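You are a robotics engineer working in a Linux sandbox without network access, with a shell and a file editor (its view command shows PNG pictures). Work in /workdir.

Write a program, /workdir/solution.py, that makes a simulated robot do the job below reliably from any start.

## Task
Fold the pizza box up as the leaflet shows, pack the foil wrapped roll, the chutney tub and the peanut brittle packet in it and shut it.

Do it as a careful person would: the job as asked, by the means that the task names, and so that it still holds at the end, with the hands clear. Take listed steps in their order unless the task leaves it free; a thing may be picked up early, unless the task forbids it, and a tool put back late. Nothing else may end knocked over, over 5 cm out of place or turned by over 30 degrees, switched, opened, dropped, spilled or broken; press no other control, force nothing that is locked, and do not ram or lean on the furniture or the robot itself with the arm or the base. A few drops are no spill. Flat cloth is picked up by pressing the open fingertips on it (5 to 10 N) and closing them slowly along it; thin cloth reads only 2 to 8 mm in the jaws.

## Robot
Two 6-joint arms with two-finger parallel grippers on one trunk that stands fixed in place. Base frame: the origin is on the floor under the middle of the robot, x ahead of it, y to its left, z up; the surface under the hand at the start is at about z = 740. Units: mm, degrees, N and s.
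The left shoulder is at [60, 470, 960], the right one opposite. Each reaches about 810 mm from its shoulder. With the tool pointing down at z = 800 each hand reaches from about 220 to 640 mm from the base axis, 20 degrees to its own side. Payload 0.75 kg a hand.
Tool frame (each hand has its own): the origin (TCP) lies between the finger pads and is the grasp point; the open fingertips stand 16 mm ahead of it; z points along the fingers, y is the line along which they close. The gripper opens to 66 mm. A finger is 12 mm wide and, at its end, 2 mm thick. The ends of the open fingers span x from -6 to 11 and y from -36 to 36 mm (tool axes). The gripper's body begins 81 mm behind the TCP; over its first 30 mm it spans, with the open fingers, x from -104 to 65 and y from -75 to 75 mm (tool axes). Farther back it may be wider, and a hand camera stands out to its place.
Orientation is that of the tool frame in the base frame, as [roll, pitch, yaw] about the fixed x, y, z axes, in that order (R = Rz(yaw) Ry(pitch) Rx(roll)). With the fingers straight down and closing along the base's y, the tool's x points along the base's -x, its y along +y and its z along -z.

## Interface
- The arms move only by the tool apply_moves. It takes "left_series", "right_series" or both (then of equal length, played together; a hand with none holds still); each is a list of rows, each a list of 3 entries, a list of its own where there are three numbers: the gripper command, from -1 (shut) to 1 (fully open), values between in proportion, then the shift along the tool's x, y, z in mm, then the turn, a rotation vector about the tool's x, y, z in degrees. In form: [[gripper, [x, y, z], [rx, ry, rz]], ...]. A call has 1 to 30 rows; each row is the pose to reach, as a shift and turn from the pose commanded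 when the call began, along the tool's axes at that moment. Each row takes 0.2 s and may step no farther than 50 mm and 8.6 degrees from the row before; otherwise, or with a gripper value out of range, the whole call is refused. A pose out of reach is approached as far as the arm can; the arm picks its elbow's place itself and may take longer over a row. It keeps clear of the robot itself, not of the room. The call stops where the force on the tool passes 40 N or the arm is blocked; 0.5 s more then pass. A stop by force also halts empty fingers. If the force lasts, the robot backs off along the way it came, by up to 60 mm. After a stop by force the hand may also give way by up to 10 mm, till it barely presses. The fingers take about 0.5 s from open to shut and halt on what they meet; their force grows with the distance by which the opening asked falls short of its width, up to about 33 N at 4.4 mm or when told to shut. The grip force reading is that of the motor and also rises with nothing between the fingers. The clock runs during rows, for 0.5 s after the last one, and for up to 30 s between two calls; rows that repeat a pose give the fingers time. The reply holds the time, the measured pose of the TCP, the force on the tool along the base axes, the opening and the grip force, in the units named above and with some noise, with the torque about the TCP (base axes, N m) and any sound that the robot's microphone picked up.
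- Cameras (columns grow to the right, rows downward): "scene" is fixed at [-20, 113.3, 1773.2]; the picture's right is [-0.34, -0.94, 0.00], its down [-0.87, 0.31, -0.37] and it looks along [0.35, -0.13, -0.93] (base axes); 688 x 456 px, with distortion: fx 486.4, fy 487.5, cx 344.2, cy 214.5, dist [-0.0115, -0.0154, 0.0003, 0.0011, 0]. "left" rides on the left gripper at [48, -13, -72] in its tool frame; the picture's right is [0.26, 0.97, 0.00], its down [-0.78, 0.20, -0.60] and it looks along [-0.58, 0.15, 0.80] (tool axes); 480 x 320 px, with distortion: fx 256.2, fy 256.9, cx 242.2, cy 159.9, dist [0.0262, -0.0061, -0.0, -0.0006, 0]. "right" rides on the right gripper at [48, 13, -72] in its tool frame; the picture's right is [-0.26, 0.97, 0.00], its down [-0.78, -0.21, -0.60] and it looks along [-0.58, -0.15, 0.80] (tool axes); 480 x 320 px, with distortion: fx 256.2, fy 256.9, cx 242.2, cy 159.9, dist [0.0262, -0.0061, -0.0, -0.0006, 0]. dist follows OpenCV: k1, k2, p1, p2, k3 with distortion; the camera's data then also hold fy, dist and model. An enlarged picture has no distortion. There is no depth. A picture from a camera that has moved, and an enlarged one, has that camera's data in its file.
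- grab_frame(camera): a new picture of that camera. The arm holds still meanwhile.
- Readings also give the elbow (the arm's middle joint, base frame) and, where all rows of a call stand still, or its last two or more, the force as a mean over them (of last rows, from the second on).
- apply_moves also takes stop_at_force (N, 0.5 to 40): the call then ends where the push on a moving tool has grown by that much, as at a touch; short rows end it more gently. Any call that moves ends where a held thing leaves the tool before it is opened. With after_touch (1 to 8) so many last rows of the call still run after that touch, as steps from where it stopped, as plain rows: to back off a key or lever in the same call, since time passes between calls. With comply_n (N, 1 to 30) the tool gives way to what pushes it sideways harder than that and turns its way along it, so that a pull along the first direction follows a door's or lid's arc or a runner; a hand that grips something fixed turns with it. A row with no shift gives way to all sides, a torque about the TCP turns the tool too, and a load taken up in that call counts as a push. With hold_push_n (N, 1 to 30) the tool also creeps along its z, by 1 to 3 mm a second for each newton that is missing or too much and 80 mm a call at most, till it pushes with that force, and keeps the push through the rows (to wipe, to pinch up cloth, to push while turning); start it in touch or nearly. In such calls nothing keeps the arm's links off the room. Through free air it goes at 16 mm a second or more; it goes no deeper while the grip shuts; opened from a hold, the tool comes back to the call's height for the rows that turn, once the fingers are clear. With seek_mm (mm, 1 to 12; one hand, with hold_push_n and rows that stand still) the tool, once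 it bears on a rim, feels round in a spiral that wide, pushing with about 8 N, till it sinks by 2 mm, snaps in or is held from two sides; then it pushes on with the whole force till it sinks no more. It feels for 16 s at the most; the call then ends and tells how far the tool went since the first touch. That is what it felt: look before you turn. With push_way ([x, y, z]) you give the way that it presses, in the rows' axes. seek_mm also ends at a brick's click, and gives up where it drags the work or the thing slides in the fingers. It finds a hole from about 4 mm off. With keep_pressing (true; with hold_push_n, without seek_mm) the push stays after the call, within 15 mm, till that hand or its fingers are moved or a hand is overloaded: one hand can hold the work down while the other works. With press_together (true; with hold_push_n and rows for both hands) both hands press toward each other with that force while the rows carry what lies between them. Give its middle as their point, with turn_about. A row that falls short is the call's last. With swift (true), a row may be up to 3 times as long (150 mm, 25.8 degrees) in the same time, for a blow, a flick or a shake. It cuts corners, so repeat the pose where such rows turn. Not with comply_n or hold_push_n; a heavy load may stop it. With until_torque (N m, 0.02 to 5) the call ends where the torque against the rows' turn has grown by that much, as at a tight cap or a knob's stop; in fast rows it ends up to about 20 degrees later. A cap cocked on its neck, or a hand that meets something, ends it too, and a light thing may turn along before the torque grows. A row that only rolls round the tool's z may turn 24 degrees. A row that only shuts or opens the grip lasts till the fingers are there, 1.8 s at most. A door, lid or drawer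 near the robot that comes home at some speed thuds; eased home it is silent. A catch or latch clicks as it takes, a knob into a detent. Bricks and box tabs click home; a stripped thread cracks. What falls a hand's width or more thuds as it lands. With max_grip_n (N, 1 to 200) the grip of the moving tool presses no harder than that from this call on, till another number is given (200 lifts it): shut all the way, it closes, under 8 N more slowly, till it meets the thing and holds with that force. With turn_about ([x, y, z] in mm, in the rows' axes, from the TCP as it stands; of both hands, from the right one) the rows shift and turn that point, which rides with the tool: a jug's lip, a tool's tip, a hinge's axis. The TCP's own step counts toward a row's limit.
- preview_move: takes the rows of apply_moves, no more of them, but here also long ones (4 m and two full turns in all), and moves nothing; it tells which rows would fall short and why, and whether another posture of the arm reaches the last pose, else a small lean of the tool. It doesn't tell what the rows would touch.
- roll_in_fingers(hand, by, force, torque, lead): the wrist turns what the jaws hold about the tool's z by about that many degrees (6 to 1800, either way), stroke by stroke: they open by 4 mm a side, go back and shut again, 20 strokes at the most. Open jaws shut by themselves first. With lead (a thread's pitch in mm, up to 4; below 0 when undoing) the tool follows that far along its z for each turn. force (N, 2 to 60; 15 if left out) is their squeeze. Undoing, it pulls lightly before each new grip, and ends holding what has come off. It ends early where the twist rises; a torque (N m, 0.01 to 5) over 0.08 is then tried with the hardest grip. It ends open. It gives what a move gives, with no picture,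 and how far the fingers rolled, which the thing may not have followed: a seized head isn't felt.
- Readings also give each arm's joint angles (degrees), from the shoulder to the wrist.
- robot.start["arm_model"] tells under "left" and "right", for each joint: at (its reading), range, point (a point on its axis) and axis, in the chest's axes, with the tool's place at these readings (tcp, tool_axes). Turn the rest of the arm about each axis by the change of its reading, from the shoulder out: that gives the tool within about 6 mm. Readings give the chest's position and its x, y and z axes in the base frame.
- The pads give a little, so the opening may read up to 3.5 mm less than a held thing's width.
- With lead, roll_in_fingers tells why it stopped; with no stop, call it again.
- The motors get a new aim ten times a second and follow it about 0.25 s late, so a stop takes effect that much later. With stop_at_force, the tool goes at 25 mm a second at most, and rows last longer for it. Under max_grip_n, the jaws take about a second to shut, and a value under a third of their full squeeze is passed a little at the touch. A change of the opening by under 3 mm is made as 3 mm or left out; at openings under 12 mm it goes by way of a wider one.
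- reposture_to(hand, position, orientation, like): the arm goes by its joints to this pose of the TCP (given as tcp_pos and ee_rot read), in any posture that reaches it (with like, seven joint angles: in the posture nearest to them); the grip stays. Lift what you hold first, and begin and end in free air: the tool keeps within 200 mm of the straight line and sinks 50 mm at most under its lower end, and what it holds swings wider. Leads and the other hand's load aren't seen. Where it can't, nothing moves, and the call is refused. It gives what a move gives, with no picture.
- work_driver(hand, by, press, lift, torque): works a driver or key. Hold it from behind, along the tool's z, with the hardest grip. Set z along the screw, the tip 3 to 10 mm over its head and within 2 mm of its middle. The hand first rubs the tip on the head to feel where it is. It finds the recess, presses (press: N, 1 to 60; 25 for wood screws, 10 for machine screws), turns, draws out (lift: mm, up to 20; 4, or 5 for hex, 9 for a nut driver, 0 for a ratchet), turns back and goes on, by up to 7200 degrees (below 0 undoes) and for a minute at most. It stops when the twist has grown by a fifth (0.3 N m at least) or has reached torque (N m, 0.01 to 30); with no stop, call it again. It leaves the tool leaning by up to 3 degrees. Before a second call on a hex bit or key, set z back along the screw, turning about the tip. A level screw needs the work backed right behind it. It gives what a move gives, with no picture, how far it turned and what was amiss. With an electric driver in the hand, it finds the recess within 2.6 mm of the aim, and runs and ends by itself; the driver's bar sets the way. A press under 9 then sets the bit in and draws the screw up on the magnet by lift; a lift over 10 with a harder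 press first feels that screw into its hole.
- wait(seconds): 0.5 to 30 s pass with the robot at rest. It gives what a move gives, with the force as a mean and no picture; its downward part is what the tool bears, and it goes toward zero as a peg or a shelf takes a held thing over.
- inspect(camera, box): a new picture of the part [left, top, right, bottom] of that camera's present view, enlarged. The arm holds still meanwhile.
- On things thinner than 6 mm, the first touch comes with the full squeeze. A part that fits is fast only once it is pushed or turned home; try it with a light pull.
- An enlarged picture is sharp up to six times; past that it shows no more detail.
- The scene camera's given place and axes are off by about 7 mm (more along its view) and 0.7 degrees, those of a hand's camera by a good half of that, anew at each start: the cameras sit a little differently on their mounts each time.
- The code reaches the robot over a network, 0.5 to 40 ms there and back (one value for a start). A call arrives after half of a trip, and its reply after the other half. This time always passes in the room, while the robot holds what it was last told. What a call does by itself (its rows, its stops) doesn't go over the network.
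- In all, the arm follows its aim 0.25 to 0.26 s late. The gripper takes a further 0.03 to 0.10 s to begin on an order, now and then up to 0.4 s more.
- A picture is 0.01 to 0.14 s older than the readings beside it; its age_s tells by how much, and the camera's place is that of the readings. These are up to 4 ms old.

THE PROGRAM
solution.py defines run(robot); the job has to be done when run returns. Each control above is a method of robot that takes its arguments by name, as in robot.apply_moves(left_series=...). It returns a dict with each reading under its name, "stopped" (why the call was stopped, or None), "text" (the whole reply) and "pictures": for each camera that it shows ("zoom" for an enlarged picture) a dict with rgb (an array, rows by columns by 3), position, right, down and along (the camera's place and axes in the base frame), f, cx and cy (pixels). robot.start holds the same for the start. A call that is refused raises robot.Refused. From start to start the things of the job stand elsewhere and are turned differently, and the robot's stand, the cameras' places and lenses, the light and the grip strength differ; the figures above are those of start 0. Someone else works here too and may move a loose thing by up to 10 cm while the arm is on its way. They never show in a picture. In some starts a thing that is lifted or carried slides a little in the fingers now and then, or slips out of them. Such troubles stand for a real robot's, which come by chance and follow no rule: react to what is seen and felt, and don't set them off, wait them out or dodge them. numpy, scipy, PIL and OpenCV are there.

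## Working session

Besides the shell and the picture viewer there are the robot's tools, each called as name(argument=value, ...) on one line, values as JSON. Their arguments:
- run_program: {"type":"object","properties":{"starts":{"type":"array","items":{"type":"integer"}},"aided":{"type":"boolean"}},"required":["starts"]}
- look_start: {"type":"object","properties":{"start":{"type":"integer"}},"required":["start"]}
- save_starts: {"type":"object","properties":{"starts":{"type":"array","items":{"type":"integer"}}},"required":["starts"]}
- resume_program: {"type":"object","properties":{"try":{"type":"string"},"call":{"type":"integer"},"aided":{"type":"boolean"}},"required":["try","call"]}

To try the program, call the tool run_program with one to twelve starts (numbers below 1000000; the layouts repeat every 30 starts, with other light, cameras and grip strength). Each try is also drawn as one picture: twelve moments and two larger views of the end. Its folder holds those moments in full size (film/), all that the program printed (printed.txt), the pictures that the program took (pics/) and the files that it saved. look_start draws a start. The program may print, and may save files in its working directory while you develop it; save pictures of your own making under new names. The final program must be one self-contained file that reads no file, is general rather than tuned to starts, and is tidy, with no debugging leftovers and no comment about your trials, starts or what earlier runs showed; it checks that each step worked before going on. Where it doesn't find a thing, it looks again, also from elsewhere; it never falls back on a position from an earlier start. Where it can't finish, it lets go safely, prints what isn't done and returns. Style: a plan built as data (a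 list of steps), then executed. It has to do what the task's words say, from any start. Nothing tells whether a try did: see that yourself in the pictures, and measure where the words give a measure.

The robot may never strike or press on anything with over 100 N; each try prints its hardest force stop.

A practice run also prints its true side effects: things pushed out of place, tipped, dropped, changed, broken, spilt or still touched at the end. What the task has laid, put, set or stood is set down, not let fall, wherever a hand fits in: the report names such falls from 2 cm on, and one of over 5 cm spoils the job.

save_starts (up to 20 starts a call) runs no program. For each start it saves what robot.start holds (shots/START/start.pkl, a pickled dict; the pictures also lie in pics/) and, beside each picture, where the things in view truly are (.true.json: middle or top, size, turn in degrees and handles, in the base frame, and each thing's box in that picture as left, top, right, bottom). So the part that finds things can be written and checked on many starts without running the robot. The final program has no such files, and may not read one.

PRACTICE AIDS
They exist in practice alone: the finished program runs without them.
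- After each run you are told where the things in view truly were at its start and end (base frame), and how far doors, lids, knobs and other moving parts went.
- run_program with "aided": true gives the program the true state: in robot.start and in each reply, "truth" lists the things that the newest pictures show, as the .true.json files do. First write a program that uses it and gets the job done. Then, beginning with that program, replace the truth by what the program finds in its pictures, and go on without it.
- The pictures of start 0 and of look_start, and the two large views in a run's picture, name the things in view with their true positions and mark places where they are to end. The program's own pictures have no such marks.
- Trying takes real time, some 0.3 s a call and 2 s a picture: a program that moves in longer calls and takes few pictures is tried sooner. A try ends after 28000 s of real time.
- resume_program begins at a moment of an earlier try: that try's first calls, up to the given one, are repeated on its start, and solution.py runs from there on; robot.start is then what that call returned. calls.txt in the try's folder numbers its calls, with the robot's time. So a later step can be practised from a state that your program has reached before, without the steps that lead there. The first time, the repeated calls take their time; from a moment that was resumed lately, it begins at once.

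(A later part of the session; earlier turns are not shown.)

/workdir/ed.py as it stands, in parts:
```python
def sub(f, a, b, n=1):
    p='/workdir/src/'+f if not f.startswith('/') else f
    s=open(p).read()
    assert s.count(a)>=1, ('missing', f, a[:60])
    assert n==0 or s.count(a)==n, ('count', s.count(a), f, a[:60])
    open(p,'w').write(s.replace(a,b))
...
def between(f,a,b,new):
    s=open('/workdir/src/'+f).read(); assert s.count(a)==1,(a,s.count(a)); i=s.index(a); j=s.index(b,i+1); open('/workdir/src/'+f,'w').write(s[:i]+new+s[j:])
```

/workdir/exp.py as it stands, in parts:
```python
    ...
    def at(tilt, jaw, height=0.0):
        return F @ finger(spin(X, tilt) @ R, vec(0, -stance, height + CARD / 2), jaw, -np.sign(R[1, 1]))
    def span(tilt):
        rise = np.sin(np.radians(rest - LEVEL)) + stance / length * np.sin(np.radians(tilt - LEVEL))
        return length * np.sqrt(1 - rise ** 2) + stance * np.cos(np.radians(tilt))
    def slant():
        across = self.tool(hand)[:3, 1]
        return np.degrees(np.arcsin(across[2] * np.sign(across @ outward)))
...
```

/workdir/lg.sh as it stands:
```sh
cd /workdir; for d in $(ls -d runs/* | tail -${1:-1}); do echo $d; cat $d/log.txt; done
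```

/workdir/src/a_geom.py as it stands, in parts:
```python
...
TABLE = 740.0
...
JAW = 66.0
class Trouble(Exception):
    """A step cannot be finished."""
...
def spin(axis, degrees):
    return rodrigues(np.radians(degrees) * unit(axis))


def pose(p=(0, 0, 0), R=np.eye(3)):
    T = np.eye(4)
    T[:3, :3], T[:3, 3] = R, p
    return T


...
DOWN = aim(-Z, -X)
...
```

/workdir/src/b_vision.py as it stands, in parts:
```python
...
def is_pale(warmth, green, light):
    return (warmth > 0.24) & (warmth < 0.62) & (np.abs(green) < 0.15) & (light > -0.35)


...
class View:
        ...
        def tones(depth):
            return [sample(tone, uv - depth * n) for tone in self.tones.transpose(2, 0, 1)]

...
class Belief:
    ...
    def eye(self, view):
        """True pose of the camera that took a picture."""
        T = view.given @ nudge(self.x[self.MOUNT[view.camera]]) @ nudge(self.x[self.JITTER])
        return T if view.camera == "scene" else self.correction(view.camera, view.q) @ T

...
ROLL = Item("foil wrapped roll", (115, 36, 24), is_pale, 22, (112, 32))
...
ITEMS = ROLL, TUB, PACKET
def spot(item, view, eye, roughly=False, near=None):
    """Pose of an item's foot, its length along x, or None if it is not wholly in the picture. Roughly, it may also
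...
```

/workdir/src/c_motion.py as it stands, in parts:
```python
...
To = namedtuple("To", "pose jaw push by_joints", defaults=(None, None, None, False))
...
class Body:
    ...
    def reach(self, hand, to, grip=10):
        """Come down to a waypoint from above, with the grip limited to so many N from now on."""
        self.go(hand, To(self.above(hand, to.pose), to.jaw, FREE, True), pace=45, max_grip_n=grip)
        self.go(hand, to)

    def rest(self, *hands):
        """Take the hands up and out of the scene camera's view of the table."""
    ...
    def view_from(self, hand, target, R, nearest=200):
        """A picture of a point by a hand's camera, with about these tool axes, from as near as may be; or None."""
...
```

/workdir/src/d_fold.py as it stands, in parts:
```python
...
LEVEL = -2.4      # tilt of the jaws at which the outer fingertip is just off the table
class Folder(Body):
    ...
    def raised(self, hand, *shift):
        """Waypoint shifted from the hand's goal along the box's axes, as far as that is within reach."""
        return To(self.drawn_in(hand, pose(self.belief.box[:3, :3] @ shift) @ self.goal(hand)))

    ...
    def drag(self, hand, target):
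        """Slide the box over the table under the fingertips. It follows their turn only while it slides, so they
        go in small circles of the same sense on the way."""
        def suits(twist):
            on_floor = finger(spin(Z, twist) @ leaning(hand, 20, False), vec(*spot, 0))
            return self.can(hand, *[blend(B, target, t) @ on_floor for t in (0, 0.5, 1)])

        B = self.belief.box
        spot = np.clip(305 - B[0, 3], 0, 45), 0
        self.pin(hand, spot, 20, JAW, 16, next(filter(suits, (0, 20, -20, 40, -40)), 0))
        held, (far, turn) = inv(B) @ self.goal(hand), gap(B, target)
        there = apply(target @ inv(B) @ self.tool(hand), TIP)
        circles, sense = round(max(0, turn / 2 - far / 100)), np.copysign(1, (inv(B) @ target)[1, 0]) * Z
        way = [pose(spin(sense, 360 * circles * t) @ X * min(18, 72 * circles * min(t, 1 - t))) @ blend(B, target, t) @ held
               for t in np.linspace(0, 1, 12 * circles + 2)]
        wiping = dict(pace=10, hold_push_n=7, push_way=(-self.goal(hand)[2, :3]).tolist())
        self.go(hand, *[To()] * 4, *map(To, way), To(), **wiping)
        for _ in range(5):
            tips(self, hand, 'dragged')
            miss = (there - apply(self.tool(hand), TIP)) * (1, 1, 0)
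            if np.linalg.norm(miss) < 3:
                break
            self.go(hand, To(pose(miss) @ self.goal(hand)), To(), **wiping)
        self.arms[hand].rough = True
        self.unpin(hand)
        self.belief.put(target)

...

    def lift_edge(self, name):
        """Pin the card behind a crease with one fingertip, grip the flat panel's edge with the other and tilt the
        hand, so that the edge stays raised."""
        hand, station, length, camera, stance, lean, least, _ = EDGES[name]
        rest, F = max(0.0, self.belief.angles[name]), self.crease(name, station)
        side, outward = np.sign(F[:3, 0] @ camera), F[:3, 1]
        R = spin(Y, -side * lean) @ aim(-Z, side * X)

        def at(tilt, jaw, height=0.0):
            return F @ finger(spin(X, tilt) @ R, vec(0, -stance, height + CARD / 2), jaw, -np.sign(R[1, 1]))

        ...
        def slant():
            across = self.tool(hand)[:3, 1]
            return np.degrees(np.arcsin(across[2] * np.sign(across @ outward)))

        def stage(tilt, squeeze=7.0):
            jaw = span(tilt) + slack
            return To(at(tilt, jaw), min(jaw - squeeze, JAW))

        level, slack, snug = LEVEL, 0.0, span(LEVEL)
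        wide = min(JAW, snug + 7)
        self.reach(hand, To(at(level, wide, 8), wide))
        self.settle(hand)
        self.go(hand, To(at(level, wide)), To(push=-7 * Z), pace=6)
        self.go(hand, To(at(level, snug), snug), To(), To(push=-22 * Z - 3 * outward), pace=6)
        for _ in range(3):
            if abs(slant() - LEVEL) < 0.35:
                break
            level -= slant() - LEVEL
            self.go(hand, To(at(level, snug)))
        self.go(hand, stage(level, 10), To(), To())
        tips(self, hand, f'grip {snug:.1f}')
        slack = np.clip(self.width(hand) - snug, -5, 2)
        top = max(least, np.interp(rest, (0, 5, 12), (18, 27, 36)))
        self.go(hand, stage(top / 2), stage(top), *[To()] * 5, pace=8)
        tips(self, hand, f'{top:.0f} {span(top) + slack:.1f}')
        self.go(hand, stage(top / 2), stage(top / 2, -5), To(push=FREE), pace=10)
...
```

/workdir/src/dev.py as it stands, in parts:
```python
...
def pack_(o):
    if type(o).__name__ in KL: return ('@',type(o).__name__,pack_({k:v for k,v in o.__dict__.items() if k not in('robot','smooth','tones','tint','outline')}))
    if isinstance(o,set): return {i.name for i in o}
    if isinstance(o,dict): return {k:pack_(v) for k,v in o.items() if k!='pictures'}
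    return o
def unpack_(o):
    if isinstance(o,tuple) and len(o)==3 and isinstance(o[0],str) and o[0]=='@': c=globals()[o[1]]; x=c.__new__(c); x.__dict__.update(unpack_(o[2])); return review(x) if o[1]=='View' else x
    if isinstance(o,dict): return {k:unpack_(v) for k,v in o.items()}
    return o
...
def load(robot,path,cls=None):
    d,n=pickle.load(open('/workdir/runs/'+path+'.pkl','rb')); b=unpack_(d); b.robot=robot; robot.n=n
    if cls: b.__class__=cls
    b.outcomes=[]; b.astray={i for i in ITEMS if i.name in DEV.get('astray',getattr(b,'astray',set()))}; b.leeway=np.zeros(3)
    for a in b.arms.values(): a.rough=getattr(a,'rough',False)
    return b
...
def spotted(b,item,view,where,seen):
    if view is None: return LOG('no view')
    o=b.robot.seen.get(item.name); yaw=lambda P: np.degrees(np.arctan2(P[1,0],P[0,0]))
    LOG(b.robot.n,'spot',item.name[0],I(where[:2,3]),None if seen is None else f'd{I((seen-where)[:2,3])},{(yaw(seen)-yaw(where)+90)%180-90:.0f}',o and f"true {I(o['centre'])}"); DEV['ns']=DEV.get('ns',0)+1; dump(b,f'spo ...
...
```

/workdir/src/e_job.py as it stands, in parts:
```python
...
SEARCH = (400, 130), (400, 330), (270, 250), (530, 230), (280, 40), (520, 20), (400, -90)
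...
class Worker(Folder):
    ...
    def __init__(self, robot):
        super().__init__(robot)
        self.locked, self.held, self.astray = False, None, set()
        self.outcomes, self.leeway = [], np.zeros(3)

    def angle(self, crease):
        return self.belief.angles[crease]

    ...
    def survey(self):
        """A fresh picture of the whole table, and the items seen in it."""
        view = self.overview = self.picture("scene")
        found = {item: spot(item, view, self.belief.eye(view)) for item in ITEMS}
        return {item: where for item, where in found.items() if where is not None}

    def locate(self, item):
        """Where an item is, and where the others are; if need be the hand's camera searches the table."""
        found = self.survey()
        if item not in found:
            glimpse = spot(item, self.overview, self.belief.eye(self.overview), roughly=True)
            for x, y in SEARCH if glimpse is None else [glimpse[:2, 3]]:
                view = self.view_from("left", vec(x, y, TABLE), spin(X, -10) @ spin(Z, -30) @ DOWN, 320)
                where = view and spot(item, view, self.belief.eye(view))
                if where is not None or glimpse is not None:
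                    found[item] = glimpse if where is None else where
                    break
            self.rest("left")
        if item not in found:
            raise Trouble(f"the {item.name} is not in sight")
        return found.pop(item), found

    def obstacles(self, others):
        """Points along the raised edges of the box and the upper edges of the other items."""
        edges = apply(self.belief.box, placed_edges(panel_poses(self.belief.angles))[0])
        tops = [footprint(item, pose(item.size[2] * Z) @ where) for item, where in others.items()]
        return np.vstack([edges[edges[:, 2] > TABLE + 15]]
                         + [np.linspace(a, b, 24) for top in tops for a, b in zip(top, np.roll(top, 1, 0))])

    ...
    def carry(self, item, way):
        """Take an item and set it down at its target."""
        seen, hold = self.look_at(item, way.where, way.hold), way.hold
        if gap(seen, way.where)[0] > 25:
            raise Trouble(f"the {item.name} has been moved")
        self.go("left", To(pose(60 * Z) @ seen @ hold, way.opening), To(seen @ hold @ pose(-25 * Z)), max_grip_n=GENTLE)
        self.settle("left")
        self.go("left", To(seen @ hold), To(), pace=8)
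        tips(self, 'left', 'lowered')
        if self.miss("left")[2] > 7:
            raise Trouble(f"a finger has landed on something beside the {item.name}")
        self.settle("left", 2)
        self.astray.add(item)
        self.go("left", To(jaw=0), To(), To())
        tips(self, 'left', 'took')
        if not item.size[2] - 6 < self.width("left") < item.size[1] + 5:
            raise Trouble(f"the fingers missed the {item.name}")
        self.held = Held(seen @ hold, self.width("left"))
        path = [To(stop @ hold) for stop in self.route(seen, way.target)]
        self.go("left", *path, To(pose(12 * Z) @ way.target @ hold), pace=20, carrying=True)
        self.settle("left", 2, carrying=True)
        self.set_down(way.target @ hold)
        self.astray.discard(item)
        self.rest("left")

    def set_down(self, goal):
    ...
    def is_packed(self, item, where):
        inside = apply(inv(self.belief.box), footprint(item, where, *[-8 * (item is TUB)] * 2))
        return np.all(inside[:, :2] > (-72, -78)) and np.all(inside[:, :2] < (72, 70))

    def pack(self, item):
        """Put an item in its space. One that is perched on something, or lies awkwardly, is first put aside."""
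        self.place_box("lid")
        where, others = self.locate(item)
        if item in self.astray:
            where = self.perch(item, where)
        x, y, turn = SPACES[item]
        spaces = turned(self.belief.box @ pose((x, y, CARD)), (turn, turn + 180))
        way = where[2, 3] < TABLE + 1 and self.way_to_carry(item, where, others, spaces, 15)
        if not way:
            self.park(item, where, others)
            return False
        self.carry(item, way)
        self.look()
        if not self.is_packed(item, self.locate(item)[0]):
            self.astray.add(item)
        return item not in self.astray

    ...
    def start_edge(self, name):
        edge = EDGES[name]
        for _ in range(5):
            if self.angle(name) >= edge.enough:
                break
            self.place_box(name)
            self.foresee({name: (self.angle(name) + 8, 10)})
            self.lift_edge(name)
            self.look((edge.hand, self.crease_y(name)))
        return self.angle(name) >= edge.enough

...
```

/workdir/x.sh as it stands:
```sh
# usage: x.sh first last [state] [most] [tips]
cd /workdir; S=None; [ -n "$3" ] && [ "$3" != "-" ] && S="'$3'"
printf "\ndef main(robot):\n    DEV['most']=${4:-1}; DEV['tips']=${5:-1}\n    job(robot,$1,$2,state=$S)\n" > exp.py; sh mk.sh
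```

```bash
cd /workdir && sed -n '345,460p' src/b_vision.py; ls runs/101_start61 | head -30; ls runs/101_start61/pics | tail -60 | head -40; cat lib.py
```

```text
            if turn == 0:
                here = sample(cv2.dilate(score, disc(2)), cells([box[:3, 3]], step))[0]
        best, x, y, turn = max(found)
        if best > here + 0.02:
            self.put(pose((x, y, TABLE), self.box[:3, :3] @ spin(Z, turn)))
        return best

    def near_box(self, view, seen, facing):
        """Those edge points whose rays pass near the box."""
        eye, corners = inv(self.box) @ self.eye(view), apply(inv(self.box), self.outline())
        rays = np.c_[seen / view.f, np.ones(len(seen))] @ eye[:3, :3].T
        near = np.zeros(len(seen), bool)
        for height in np.linspace(0, corners[:, 2].max(), 4):
            P = eye[:3, 3] + rays * (height - eye[2, 3]) / np.minimum(rays[:, 2:], -1e-3)
            near |= np.all((P > corners.min(0) - 50) & (P < corners.max(0) + 50), axis=1)
        return seen[near], facing[near]

    def see_box(self, view, reach):
        """Fit the box to a picture, searching `reach` mm wide. Gives the share of the outline that fits."""
        view.outline = view.outline or self.near_box(view, *view.card_outline())
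        seen, facing = view.outline
        if len(seen) < 30:
            return 0.0
        self.reset(self.JITTER, 0, [0.01] * 3 + [1e-5] * 3 if view.camera == "scene" else [0.5] * 3 + [0.003] * 3)
        scale = view.f / np.linalg.norm(self.eye(view)[:3, 3] - self.box[:3, 3])
        G = self.eye_slopes(view)

        def measure(radius):
            world = inv(self.eye(view))
            box = world @ self.box
            poses = {name: box @ T for name, T in panel_poses(self.angles).items()}
            which, xy, n = silhouette(view, poses)
            if len(which) < 12:
                return [], None, None
            nearest, good = pair(seen, facing, xy, n, radius)
            which, xy, n = which[nearest[good]], xy[nearest[good]], n[nearest[good]]
            P = placed_edges(poses, which)[0]
            slopes = pixel_slopes(P, n, view.f)
            J = -np.c_[slopes, np.cross(P, slopes)] @ G
            J[:, self.BOX] = np.c_[slopes @ world[:3, :3], np.cross(P - box[:3, 3], slopes) @ world[:3, :3]]
            for i, crease in enumerate(CREASES):
                _, point, axis, _ = PANELS[crease]
                swing = np.cross(poses[crease][:3, :3] @ axis, P - apply(poses[crease], (*point, CARD / 2)))
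                J[:, self.FOLDS.start + i] = np.radians((swing * slopes).sum(1)) * CARRIED[EDGE_OWNERS[which], i]
            return ((xy - seen[good]) * n).sum(1), J, 3.0 * max(1, scale)

        radii = [r for r in reach * scale * 0.7 ** np.arange(14) if r > 1.5] + [1.5] * 3
        miss = self.refine(measure, radii)
        return np.sum(np.abs(miss) < max(1.2, scale)) / len(seen)



# An item: its size, and the colour, height, length and breadth of the patch by which it is known.
Item = namedtuple("Item", "name size colour level patch")
ROLL = Item("foil wrapped roll", (115, 36, 24), is_pale, 22, (112, 32))
TUB = Item("chutney tub", (50, 50, 24), is_green, 24, (34, 34))
PACKET = Item("peanut brittle packet", (75, 40, 18), is_yellow, 9, (75, 40))
ITEMS = ROLL, TUB, PACKET


def spot(item, view, eye, roughly=False, near=None):
    """Pose of an item's foot, its length along x, or None if it is not wholly in the picture. Roughly, it may also
    lie askew or be partly hidden. near: a pose at whose height and in whose neighbourhood alone it is sought."""
    step, found, foot = 1.5, [], TABLE if near is None else near[2, 3]
    tones = view.from_above(eye, foot + item.level, step)
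    mask = item.colour(*tones)
    if item is ROLL:
        mask &= cv2.dilate(cv2.erode(is_green(*tones).astype(np.uint8), disc(2)), disc(11)) == 0
    if item is PACKET:
        glare = (tones[2] > 0.4) & (tones[0] > 0.2)
        mask |= glare & (cv2.dilate(cv2.erode(mask.astype(np.uint8), disc(1)), disc(10)) > 0)
    for contour in blobs(mask, 3 if item is ROLL else 1, 3 if item is TUB else 1):
        m = cv2.moments(contour if item is ROLL else cv2.convexHull(contour))
        if m["m00"] < 50:
            continue
        middle = vec(m["m01"], m["m10"]) / m["m00"] * step + ROOM[:, 0]
        if near is not None and np.linalg.norm(middle - near[:2, 3]) > 70:
            continue
        spread = np.array([[m["mu02"], m["mu11"]], [m["mu11"], m["mu20"]]]) / m["m00"] * step ** 2
        if item is PACKET:
            smear = item.size[2] * (middle - eye[:2, 3]) / (eye[2, 3] - TABLE)
            spread -= np.outer(smear, smear) / 8
        sizes, axes = np.linalg.eigh(spread)
        sizes = np.sqrt(np.abs(sizes[::-1]) * (16 if item is TUB else 12)) + step
        misfit = np.max(np.abs(sizes - item.patch) / (5 + 0.08 * np.array(item.patch)))
        if misfit < 3 if roughly else misfit < 1 and in_plain_view(contour, tones, 9 if item is TUB else 4):
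            found.append((misfit, *middle, np.degrees(np.arctan2(axes[1, 1], axes[0, 1]))))
    if not found:
        return None
    _, x, y, turn = min(found)
    return pose((x, y, foot), spin(Z, 0 if item is TUB else turn))


def in_plain_view(contour, tones, distance):
    """Whether a patch lies on table or card, with no arm or picture's edge across it."""
    patch = cv2.drawContours(np.zeros(tones[0].shape, np.uint8), [contour], 0, 1, -1)
    around = tones[:, cv2.dilate(patch, disc(distance + 2)) > cv2.dilate(patch, disc(distance))]
    return np.mean((around[0] < 0.22) | (around[0] > 0.58) | (around[1] > 0.15)) > 0.8


def leaflet_points(view, eye):
    """Where the leaflet hides the table."""
    step = 4.0
    tones = view.from_above(eye, TABLE, step)
    mask = np.zeros(tones[0].shape, np.uint8)
    for contour in blobs(is_pale(*tones) & (tones[2] > 0.2), 2, 1):
        if cv2.contourArea(contour) * step ** 2 > 8000:
            cv2.drawContours(mask, [contour], 0, 1)
    points = places(mask, step)
    return points[points[:, 0] > 400]
cal107.pkl
cal11.pkl
cal110.pkl
cal113.pkl
cal118.pkl
cal121.pkl
cal124.pkl
cal14.pkl
cal18.pkl
cal21.pkl
cal24.pkl
cal8.pkl
calls.pkl
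calls.txt
film
film.png
log.txt
look104.pkl
look126.pkl
look141.pkl
look154.pkl
look167.pkl
look180.pkl
look184.pkl
look203.pkl
look219.pkl
look235.pkl
look251.pkl
look26.pkl
look266.pkl
869_zoom.json
869_zoom.png
884_zoom.json
884_zoom.png
888_zoom.json
888_zoom.png
903_zoom.json
903_zoom.png
915_zoom.json
915_zoom.png
916_scene.json
916_scene.png
920_left.json
920_left.png
934_zoom.json
934_zoom.png
935_scene.json
935_scene.png
938_left.json
938_left.png
940_scene.json
940_scene.png
943_left.json
943_left.png
947_left.json
947_left.png
950_left.json
950_left.png
954_left.json
954_left.png
957_left.json
957_left.png
960_left.json
960_left.png
962_zoom.json
962_zoom.png
963_scene.json
963_scene.png
966_left.json
966_left.png
import glob
exec(''.join(open(f).read() for f in sorted(glob.glob('/workdir/src/[a-e]_*.py'))+['/workdir/src/dev.py']))
import json
def things(path):
    t=json.load(open(path)); t=t['things'] if isinstance(t,dict) else t
    return {o['name']:o for o in t}
```

```bash
cd /workdir && ls runs/101_start61/*.pkl | grep -E "spot|s22|s23"; python3 - <<'E'
import sys; sys.path.insert(0,'/workdir')
from lib import *
d,n=pickle.load(open('runs/101_start61/s22_2.pkl','rb')); w=unpack_(d); v=w.overview
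t=v.tones.transpose(2,0,1); im=v.rgb[...,::-1].copy(); m=is_pale(*t)
o=im.copy(); o[m]=(0,0,255)
cv2.imwrite('tmp/a.png',np.vstack([cv2.resize(x,None,fx=1.5,fy=1.5) for x in (im,o)]))
print(spot(ROLL,v,w.belief.eye(v)), spot(ROLL,v,w.belief.eye(v),True))
E
```

```text
runs/101_start61/s22.pkl
runs/101_start61/s22_2.pkl
runs/101_start61/s22_3.pkl
runs/101_start61/s22_4.pkl
runs/101_start61/s22_5.pkl
runs/101_start61/s22_6.pkl
runs/101_start61/spot10_895.pkl
runs/101_start61/spot11_909.pkl
runs/101_start61/spot12_909.pkl
runs/101_start61/spot13_909.pkl
runs/101_start61/spot14_912.pkl
runs/101_start61/spot15_915.pkl
runs/101_start61/spot16_918.pkl
runs/101_start61/spot17_932.pkl
runs/101_start61/spot18_932.pkl
runs/101_start61/spot19_932.pkl
runs/101_start61/spot1_30.pkl
runs/101_start61/spot20_935.pkl
runs/101_start61/spot21_938.pkl
runs/101_start61/spot22_941.pkl
runs/101_start61/spot23_955.pkl
runs/101_start61/spot24_955.pkl
runs/101_start61/spot25_955.pkl
runs/101_start61/spot26_968.pkl
runs/101_start61/spot27_968.pkl
runs/101_start61/spot28_968.pkl
runs/101_start61/spot2_53.pkl
runs/101_start61/spot3_78.pkl
runs/101_start61/spot4_855.pkl
runs/101_start61/spot5_886.pkl
runs/101_start61/spot6_886.pkl
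runs/101_start61/spot7_886.pkl
runs/101_start61/spot8_889.pkl
runs/101_start61/spot9_892.pkl
None [[  0.4  -0.9   0.  390.6]
 [  0.9   0.4   0.  553.8]
 [  0.    0.    1.  740. ]
 [  0.    0.    0.    1. ]]
```

View /workdir/tmp/a.png

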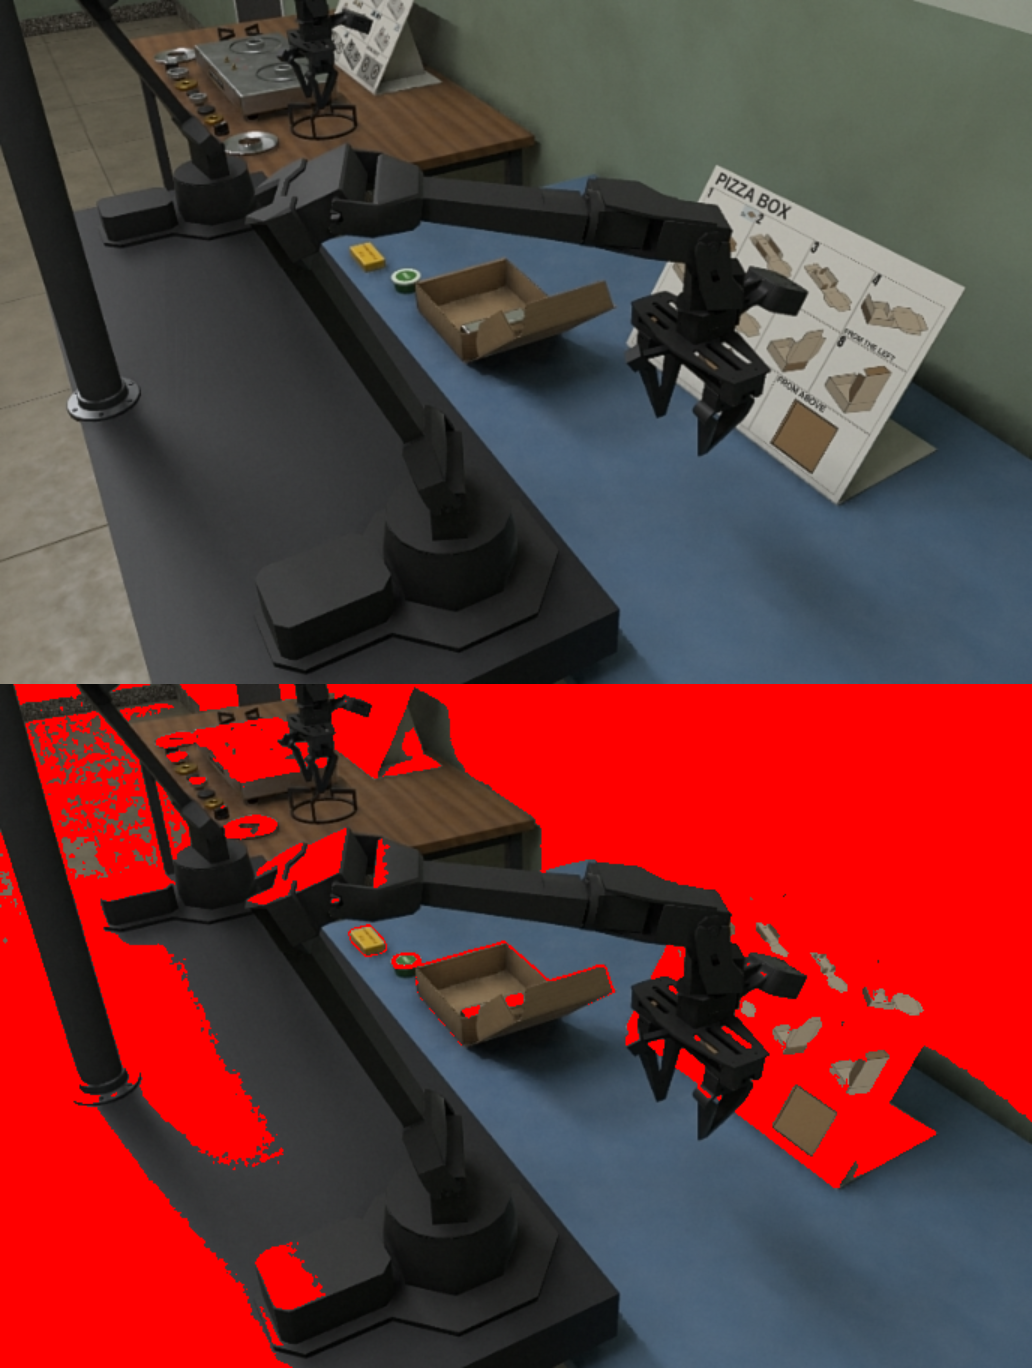

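```bash
cd /workdir && sed -n '/== 22.1/,$p' runs/101_start81/log.txt | cut -c1-200 | head -50; grep -c . runs/101_start81/log.txt; grep -h "^== 2[234]\.[2-9]" runs/10[01]_*/log.txt runs/09[5-9]_*/log.txt | wc -l
```

```text
== 22.1 pack the foil wrapped roll (call 658, 1518s)
662 spot f 610,97 d2,6,1 true 615,104,752
667 lowered l 216,44,9 268,71,9 e 0,1,0 w 58.8 0.0 | 374,46,741 0 t0 back=38 fbe=84 
668 took l 228,48,9 259,63,9 e 1,-1,0 w 35.1 3.4 | 
670 down l 190,219,9 215,244,9 e 0,0,2 w 35.1 3.5 | 
== 22.2 pack the foil wrapped roll (call 674, 1551s)
678 spot f 568,272 d0,6,1 true 573,280,752
683 lowered l 217,254,6 176,214,6 e 0,-2,0 w 57.0 0.1 | 
684 took l 209,247,4 184,223,4 e 0,-1,-2 w 34.8 6.0 | 
686 down l -1,-22,7 -1,-57,7 e -1,0,-1 w 34.8 5.9 | lid=2 
691 look 98 372,42,0 e-2,-4,0
== 23.1 pack the chutney tub (call 692, 1580s)
696 spot c 499,214 d1,1,0 true 502,219,752
701 lowered l 128,207,8 128,141,7 e 0,0,1 w 65.9 0.1 | 
702 took l 128,197,6 128,150,6 e -1,0,0 w 46.6 6.2 | 
705 down l 36,48,9 36,1,9 e 0,1,1 w 46.6 5.6 | 
710 look 98 372,42,0 e-2,-4,0
== 24.1 pack the peanut brittle packet (call 711, 1607s)
716 spot p 410,281 d-3,1,-1 true 412,284,749
721 lowered l 35,209,6 35,272,6 e -1,1,0 w 62.9 0.0 | 
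722 took l 35,221,4 34,261,4 e -1,2,-2 w 39.6 5.7 | 
724 down l -15,25,8 -54,25,8 e 1,1,0 w 39.6 5.5 | 
729 look 98 372,42,0 e-2,-4,0
== 24.2 pack the peanut brittle packet (call 730, 1640s)
738 spot p 339,75 d2,-7,0 true 340,75,752
738 spot p 339,75 d-1,-9,-4 true 340,75,752
738 spot p 339,75 d0,0,0 true 340,75,752
perch 338 71 9
742 spot p 339,75 d-2,0,-0 true 340,75,752
744 lowered l -61,35,5 -9,35,5 e 0,1,-1 w 51.4 0.1 | 
745 took l -55,34,5 -16,35,5 e -1,1,-1 w 39.6 6.4 | 
750 down l -53,25,9 -13,25,9 e 2,1,1 w 39.6 6.5 | 
756 look 98 372,42,0 e-2,-4,0
== 25.1 shut the lid (call 761, 1697s)
767 rim l -28,77,56 27,77,57 e 0,1,1 w 55.5 0.1 | 
768 look 98 372,42,0 e-2,-4,0 back=38/38
773 pushed r 28,-15,95 -24,-15,94 e 2,1,3 w 51.4 0.3 | back=90 lid=60 fbe=90 
776 look 99 62 33 372,43,0 e-2,-3,0 back=90/90 lid=63/61 nbe=85/90 fbe=85/90
778 take l 0,87,98 0,35,103 e 0,-1,-1 w 52.5 0.6 | lid=67 nbe=90 
782 (72, 120) l 2,67,74 2,42,94 e 2,3,-1 w 32.6 2.4 | 375,46,741 0 t0 back=88 lid=75 flap=109 
783 (76, 117, 26) l 2,69,65 2,44,86 e 2,2,-1 w 32.9 0.5 | lid=78 flap=107 
784 (80, 110, 22) l 2,75,58 3,47,76 e 2,3,-1 w 33.3 2.3 | 375,45,741 0 t0 lid=81 flap=96 
786 press l -1,86,54 -1,35,54 e -1,1,-2 w 50.7 0.0 | 374,49,741 0 t0 lid=92 flap=88 
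796 look 99/92 64/69 72/76 99/83 372,45,0 e-2,-4,0 lid=92 flap=88
== 26.1 press the shut box's tabs home (call 796, 1779s)
803 18 l 32,83,54 -34,83,54 e -1,0,0 w 65.9 0.0 | 374,48,741 0 t0 
804 23 l 32,83,54 -34,83,54 e -1,0,0 w 65.9 0.1 | 
805 28 l 32,83,54 -34,83,54 e -1,0,0 w 65.9 0.1 | top=80 
806 33 l 32,83,53 -34,83,53 e -1,0,-1 w 65.9 0.0 | 374,49,741 0 t0 top=89 inner=92 flap=86 
807 38 l 32,83,52 -34,83,52 e -1,0,-2 w 65.9 0.0 | top=90 inner=90 
247
19
```

```bash
cd /workdir && cp -r src bak/src106 && python3 - <<'E'
from ed import *
between(E,'    def locate(self, item):','    def obstacles(self, others):','''    def search(self, item):
        """Look for an item with the hand's camera: where it was last, where something like it shows, then all over."""
        glimpse = spot(item, self.overview, self.belief.eye(self.overview), roughly=True)
        likely = [where for where in (self.last_seen.get(item), glimpse) if where is not None]
        for i, place in enumerate(likely + [pose((x, y, TABLE)) for x, y in SEARCH]):
            view = self.view_from("left", place[:3, 3], spin(X, -10) @ spin(Z, -30) @ DOWN, 320)
            where = view and spot(item, view, self.belief.eye(view))
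            if view and where is None and i < len(likely):
                where = spot(item, view, self.belief.eye(view), True, place)
            spotted(self, item, view, place, where)
            if where is not None:
                self.rest("left")
                return where
        raise Trouble(f"the {item.name} is not in sight")

    def locate(self, item):
        """Where an item is, and where the others are that the scene camera shows."""
        found = self.survey()
        self.last_seen[item] = found.pop(item) if item in found else self.search(item)
        return self.last_seen[item], found

''')
sub(E,"self.locked, self.held, self.astray = False, None, set()","self.locked, self.held, self.astray, self.last_seen = False, None, set(), {}")
sub(E,"""        self.astray.discard(item)
        self.rest("left")""","""        self.astray.discard(item)
        self.last_seen[item] = pose((*way.target[:2, 3], TABLE), way.target[:3, :3])
        self.rest("left")""")
sub(E,"np.all(inside[:, :2] < (72, 70))","np.all(inside[:, :2] < (72, 75))")
sub('src/dev.py',"b.outcomes=[]; ","b.outcomes=[]; b.last_seen={i:v for i in ITEMS for k,v in getattr(b,'last_seen',{}).items() if k==i.name}; ")
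sub('src/dev.py',"if isinstance(o,dict): return {k:pack_(v) for k,v in o.items() if k!='pictures'}","if isinstance(o,dict): return {getattr(k,'name',k):pack_(v) for k,v in o.items() if k!='pictures'}")
E
cat ed.py; sh x.sh 22 26 101_start61/s22 4 0
```

```text
def sub(f, a, b, n=1):
    p='/workdir/src/'+f if not f.startswith('/') else f
    s=open(p).read()
    assert s.count(a)>=1, ('missing', f, a[:60])
    assert n==0 or s.count(a)==n, ('count', s.count(a), f, a[:60])
    open(p,'w').write(s.replace(a,b))
A,B,C,D,E='a_geom.py','b_vision.py','c_motion.py','d_fold.py','e_job.py'
def between(f,a,b,new):
    s=open('/workdir/src/'+f).read(); assert s.count(a)==1,(a,s.count(a)); i=s.index(a); j=s.index(b,i+1); open('/workdir/src/'+f,'w').write(s[:i]+new+s[j:])Traceback (most recent call last):
  File "<stdin>", line 30, in <module>
  File "/workdir/ed.py", line 3, in sub
    s=open(p).read()
      ~~~~^^^
FileNotFoundError: [Errno 2] No such file or directory: '/workdir/src/src/dev.py'
```

resume_program(try="101_start61", call=850, aided=true)

```text
start 61: the program ran to its end; ended at 1857 s after 1 calls; force stops 0; side effects: none; picture: runs/107_start61/film.png
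truly, at the start (base frame, mm): pizza box middle [364.0, -181.0, 741.0], turned 177.0 degrees; foil wrapped roll middle [472.0, 162.0, 752.0], turned -88.0 degrees; pizza box inside top [364.0, -183.0, 743.0], turned 177.0 degrees; chutney tub middle [500.0, 32.0, 752.0], turned -2.0 degrees; peanut brittle packet middle [233.0, 72.0, 749.0], turned -178.0 degrees; pizza box back wall middle [358.0, -294.0, 741.0], turned to -0.0 degrees (shut 90.0, open 0.0); pizza box right side middle [257.0, -176.0, 741.0], turned to -0.0 degrees (shut 90.0, open 0.0); pizza box left side middle [471.0, -187.0, 741.0], turned to -0.0 degrees (shut 90.0, open 0.0); pizza box right back ear middle [252.0, -288.0, 741.0], turned to 0.0 degrees (shut 90.0, open 0.0); pizza box front wall middle [369.0, -69.0, 741.0], turned to -0.0 degrees (shut 90.0, open 0.0); pizza box left back ear middle [465.0, -298.0, 741.0], turned to 0.0 degrees (shut 90.0, open 0.0); pizza box wall top middle [371.0, -40.0, 741.0], turned to -0.0 degrees (shut 90.0, open 0.0); pizza box right front ear middle [262.0, -64.0, 741.0], turned to -0.0 degrees (shut 90.0, open 0.0); pizza box left front ear middle [476.0, -74.0, 741.0], turned to -0.0 degrees (shut 90.0, open 0.0); pizza box inner wall middle [372.0, -12.0, 741.0], turned to -0.0 degrees (shut 90.0, open 0.0); pizza box lid middle [353.0, -401.0, 741.0], turned to 0.0 degrees (shut 90.0, open 0.0)
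truly, at the end (base frame, mm): pizza box middle [368.0, 50.0, 741.0], turned 180.0 degrees; foil wrapped roll middle [400.0, 206.0, 752.0], turned 180.0 degrees; pizza box inside top [368.0, 49.0, 743.0], turned 180.0 degrees; chutney tub middle [300.0, 213.0, 752.0], turned -92.0 degrees; peanut brittle packet middle [277.0, 333.0, 749.0], turned -90.0 degrees; pizza box lid flap middle [367.0, -196.0, 902.0], turned to 57.3 degrees (shut 90.0, open 0.0); pizza box wall top middle [369.0, 134.0, 793.0], turned to 79.1 degrees (shut 90.0, open 0.0); pizza box front wall middle [369.0, 137.0, 767.0], turned to 89.6 degrees (shut 90.0, open 0.0); pizza box inner wall middle [369.0, 130.0, 769.0], turned to 100.0 degrees (shut 90.0, open 0.0)
truly, parts that move: pizza box back wall turns from 90 (shut) to 0 (open) degrees: -0 at the start, -1.2 to 85.5 on the way, 38.1 at the end; pizza box right side turns from 90 (shut) to 0 (open) degrees: -0 at the start, -0 to 140.4 on the way, 88.6 at the end; pizza box left side turns from 90 (shut) to 0 (open) degrees: -0 at the start, -0 to 141.6 on the way, 88.6 at the end; pizza box right back ear turns from 90 (shut) to 0 (open) degrees: 0 at the start, -12 to 145.3 on the way, 84.7 at the end; pizza box front wall turns from 90 (shut) to 0 (open) degrees: -0 at the start, -0.2 to 90.6 on the way, 89.6 at the end; pizza box left back ear turns from 90 (shut) to 0 (open) degrees: 0 at the start, -14.4 to 144.7 on the way, 84.3 at the end; pizza box wall top turns from 90 (shut) to 0 (open) degrees: -0 at the start, -0.5 to 90.9 on the way, 79.1 at the end; pizza box right front ear turns from 90 (shut) to 0 (open) degrees: -0 at the start, -12.1 to 144.7 on the way, 89.9 at the end
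```

```bash
cd /workdir && python3 - <<'E'
from ed import *
sub('dev.py',"b.outcomes=[]; ","b.outcomes=[]; b.last_seen={i:v for i in ITEMS for k,v in getattr(b,'last_seen',{}).items() if k==i.name}; ")
sub('dev.py',"if isinstance(o,dict): return {k:pack_(v) for k,v in o.items() if k!='pictures'}","if isinstance(o,dict): return {getattr(k,'name',k):pack_(v) for k,v in o.items() if k!='pictures'}")
E
sh x.sh 22 26 101_start61/s22 4 0; grep -n last_seen src/*.py | cut -c1-120
```

```text
src/dev.py:59:    b.outcomes=[]; b.last_seen={i:v for i in ITEMS for k,v in getattr(b,'last_seen',{}).items() if k==i.na
src/e_job.py:64:        self.locked, self.held, self.astray, self.last_seen = False, None, set(), {}
src/e_job.py:144:        likely = [where for where in (self.last_seen.get(item), glimpse) if where is not None]
src/e_job.py:159:        self.last_seen[item] = found.pop(item) if item in found else self.search(item)
src/e_job.py:160:        return self.last_seen[item], found
src/e_job.py:243:        self.last_seen[item] = pose((*way.target[:2, 3], TABLE), way.target[:3, :3])
```

resume_program(try="101_start61", call=850, aided=true)

```text
start 61: the program ran to its end; ended at 2147 s after 154 calls; force stops 0; side effects: none; picture: runs/108_start61/film.png
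truly, at the start (base frame, mm): pizza box middle [364.0, -181.0, 741.0], turned 177.0 degrees; foil wrapped roll middle [472.0, 162.0, 752.0], turned -88.0 degrees; pizza box inside top [364.0, -183.0, 743.0], turned 177.0 degrees; chutney tub middle [500.0, 32.0, 752.0], turned -2.0 degrees; peanut brittle packet middle [233.0, 72.0, 749.0], turned -178.0 degrees; pizza box back wall middle [358.0, -294.0, 741.0], turned to -0.0 degrees (shut 90.0, open 0.0); pizza box right side middle [257.0, -176.0, 741.0], turned to -0.0 degrees (shut 90.0, open 0.0); pizza box left side middle [471.0, -187.0, 741.0], turned to -0.0 degrees (shut 90.0, open 0.0); pizza box right back ear middle [252.0, -288.0, 741.0], turned to 0.0 degrees (shut 90.0, open 0.0); pizza box front wall middle [369.0, -69.0, 741.0], turned to -0.0 degrees (shut 90.0, open 0.0); pizza box left back ear middle [465.0, -298.0, 741.0], turned to 0.0 degrees (shut 90.0, open 0.0); pizza box wall top middle [371.0, -40.0, 741.0], turned to -0.0 degrees (shut 90.0, open 0.0); pizza box right front ear middle [262.0, -64.0, 741.0], turned to -0.0 degrees (shut 90.0, open 0.0); pizza box left front ear middle [476.0, -74.0, 741.0], turned to -0.0 degrees (shut 90.0, open 0.0); pizza box inner wall middle [372.0, -12.0, 741.0], turned to -0.0 degrees (shut 90.0, open 0.0); pizza box lid middle [353.0, -401.0, 741.0], turned to 0.0 degrees (shut 90.0, open 0.0)
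truly, at the end (base frame, mm): pizza box middle [368.0, 52.0, 741.0], turned 179.0 degrees; pizza box wall top middle [369.0, 135.0, 792.0], turned to 93.9 degrees (shut 90.0, open 0.0); pizza box front wall middle [369.0, 138.0, 767.0], turned to 89.5 degrees (shut 90.0, open 0.0); pizza box inner wall middle [369.0, 132.0, 767.0], turned to 86.5 degrees (shut 90.0, open 0.0); pizza box lid flap middle [369.0, 127.0, 770.0], turned to 85.5 degrees (shut 90.0, open 0.0)
truly, parts that move: pizza box back wall turns from 90 (shut) to 0 (open) degrees: -0 at the start, -0 to 90.5 on the way, 87.5 at the end; pizza box right side turns from 90 (shut) to 0 (open) degrees: -0 at the start, -0 to 89.7 on the way, 89.7 at the end; pizza box left side turns from 90 (shut) to 0 (open) degrees: -0 at the start, -0 to 89.7 on the way, 89.7 at the end; pizza box right back ear turns from 90 (shut) to 0 (open) degrees: 0 at the start, 0 to 90 on the way, 89.4 at the end; pizza box front wall turns from 90 (shut) to 0 (open) degrees: -0 at the start, -0 to 89.8 on the way, 89.5 at the end; pizza box left back ear turns from 90 (shut) to 0 (open) degrees: 0 at the start, 0 to 90 on the way, 89.6 at the end; pizza box wall top turns from 90 (shut) to 0 (open) degrees: -0 at the start, -0 to 93.9 on the way, 93.9 at the end; pizza box right front ear turns from 90 (shut) to 0 (open) degrees: -0 at the start, -0 to 90.2 on the way, 89.6 at the end
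```

```bash
cd /workdir && sh lg.sh | cut -c1-180
```

```text
runs/108_start61
== 22.1 pack the foil wrapped roll (call 850, 0s)
855 spot f 398,206 d3,2,-1 true 400,206,752
868 look 99 369,52,-1 e1,2,-1 ns=90 fs=91 front=90/90 top=90/79 inner=90/100 back=40 nfe=90 ffe=90 nbe=85 fbe=84 fw=93 nw=96 flap=58/57
872 spot f 369,12 d0,0,0 true 369,9,755
== 23.1 pack the chutney tub (call 873, 1901s)
877 spot c 301,215 d0,0,0 true 300,213,752
881 spot c 301,215 d0,-1,0 true 300,213,752
895 look 99 369,52,-1 e1,2,-1 nfe=90/90
== 24.1 pack the peanut brittle packet (call 896, 1934s)
900 spot p 279,339 d0,-5,-1 true 277,333,749
904 spot p 279,334 d-2,4,0 true 277,333,749
918 look 99 369,52,-1 e1,2,-1
== 24.2 pack the peanut brittle packet (call 919, 1974s)
927 spot p 341,89 d-1,-23,5 true 336,69,752
927 spot p 341,89 d-5,-30,2 true 336,69,752
927 spot p 341,89 d0,0,0 true 336,69,752
perch 335 68 13
930 spot p 341,89 None true 336,69,752
933 spot p 341,89 None true 336,69,752
936 spot p 341,89 d-5,-24,2 true 336,69,752
949 look 99 369,52,-1 e1,2,-1
953 spot p 334,76 d4,3,2 true 334,80,752
== 25.1 shut the lid (call 954, 2033s)
961 look 99 369,52,-1 e1,2,-1 ns=90/89 fs=91/89 back=39/38 lid=1/3 ffe=90/90 nbe=85/85 fbe=84/84
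969 look 85 55 51 369,52,-1 e1,2,-1 back=91/90 lid=61/61 nbe=85/90 fbe=84/90 fw=93/92 nw=96/90
989 look 100/99 62/78 93/78 100/99 369,53,-1 e1,2,0 lid=92 flap=88/90
== 26.1 press the shut box's tabs home (call 989, 2115s)
1004 look 99 65 61 369,53,-1 e1,1,0 top=90/94 inner=90/86 flap=88/86
DONE call 1004
END sim 2146.7 real 160 cpu 8
```

```bash
cd /workdir && python3 - <<'E'
from ed import *
sub(D,'''    def lift_edge(self, name):
        """Pin the card behind a crease with one fingertip, grip the flat panel's edge with the other and tilt the
        hand, so that the edge stays raised."""''','''    def lift_edge(self, name, dip):
        """Pin the card behind a crease with one fingertip, grip the flat panel's edge with the other and tilt the
        hand, so that the edge stays raised. The jaws dip by so many degrees more for an edge that lies on the table."""''')
sub(D,'''        level, slack, snug = LEVEL, 0.0, span(LEVEL)
        wide = min(JAW, snug + 7)
        self.reach(hand, To(at(level, wide, 8), wide))''','''        level = wanted = LEVEL - dip * (rest < 4)
        slack, snug = 0.0, span(level)
        wide = min(JAW, snug + 7)
        self.reach(hand, To(at(level, wide, 8), wide), 13)''')
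sub(D,"To(push=-22 * Z - 3 * outward)","To(push=-29 * Z - 5 * outward)")
sub(D,'''            if abs(slant() - LEVEL) < 0.35:
                break
            level -= slant() - LEVEL''','''            if abs(slant() - wanted) < 0.35:
                break
            level -= slant() - wanted''')
sub(E,'''        for _ in range(5):
            if self.angle(name) >= edge.enough:''','''        for dip in (1.1, 1.1, 2.0, 0.3, 1.5):
            if self.angle(name) >= edge.enough:''')
sub(E,"self.lift_edge(name)","self.lift_edge(name, dip)")
sub(E,"if not self.is_packed(item, self.locate(item)[0]):","if not self.is_packed(item, self.search(item)):")
sub(E,'''            if where is not None:
                self.rest("left")
                return where''','''            if where is not None:
                self.rest("left")
                self.last_seen[item] = where
                return where''')
sub(E,'''        found = self.survey()
        self.last_seen[item] = found.pop(item) if item in found else self.search(item)
        return self.last_seen[item], found''','''        found = self.survey()
        self.last_seen.update(found)
        return found.pop(item) if item in found else self.search(item), found''')
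E
sh x.sh 0 26 - 9
```

```text
(no output)
```

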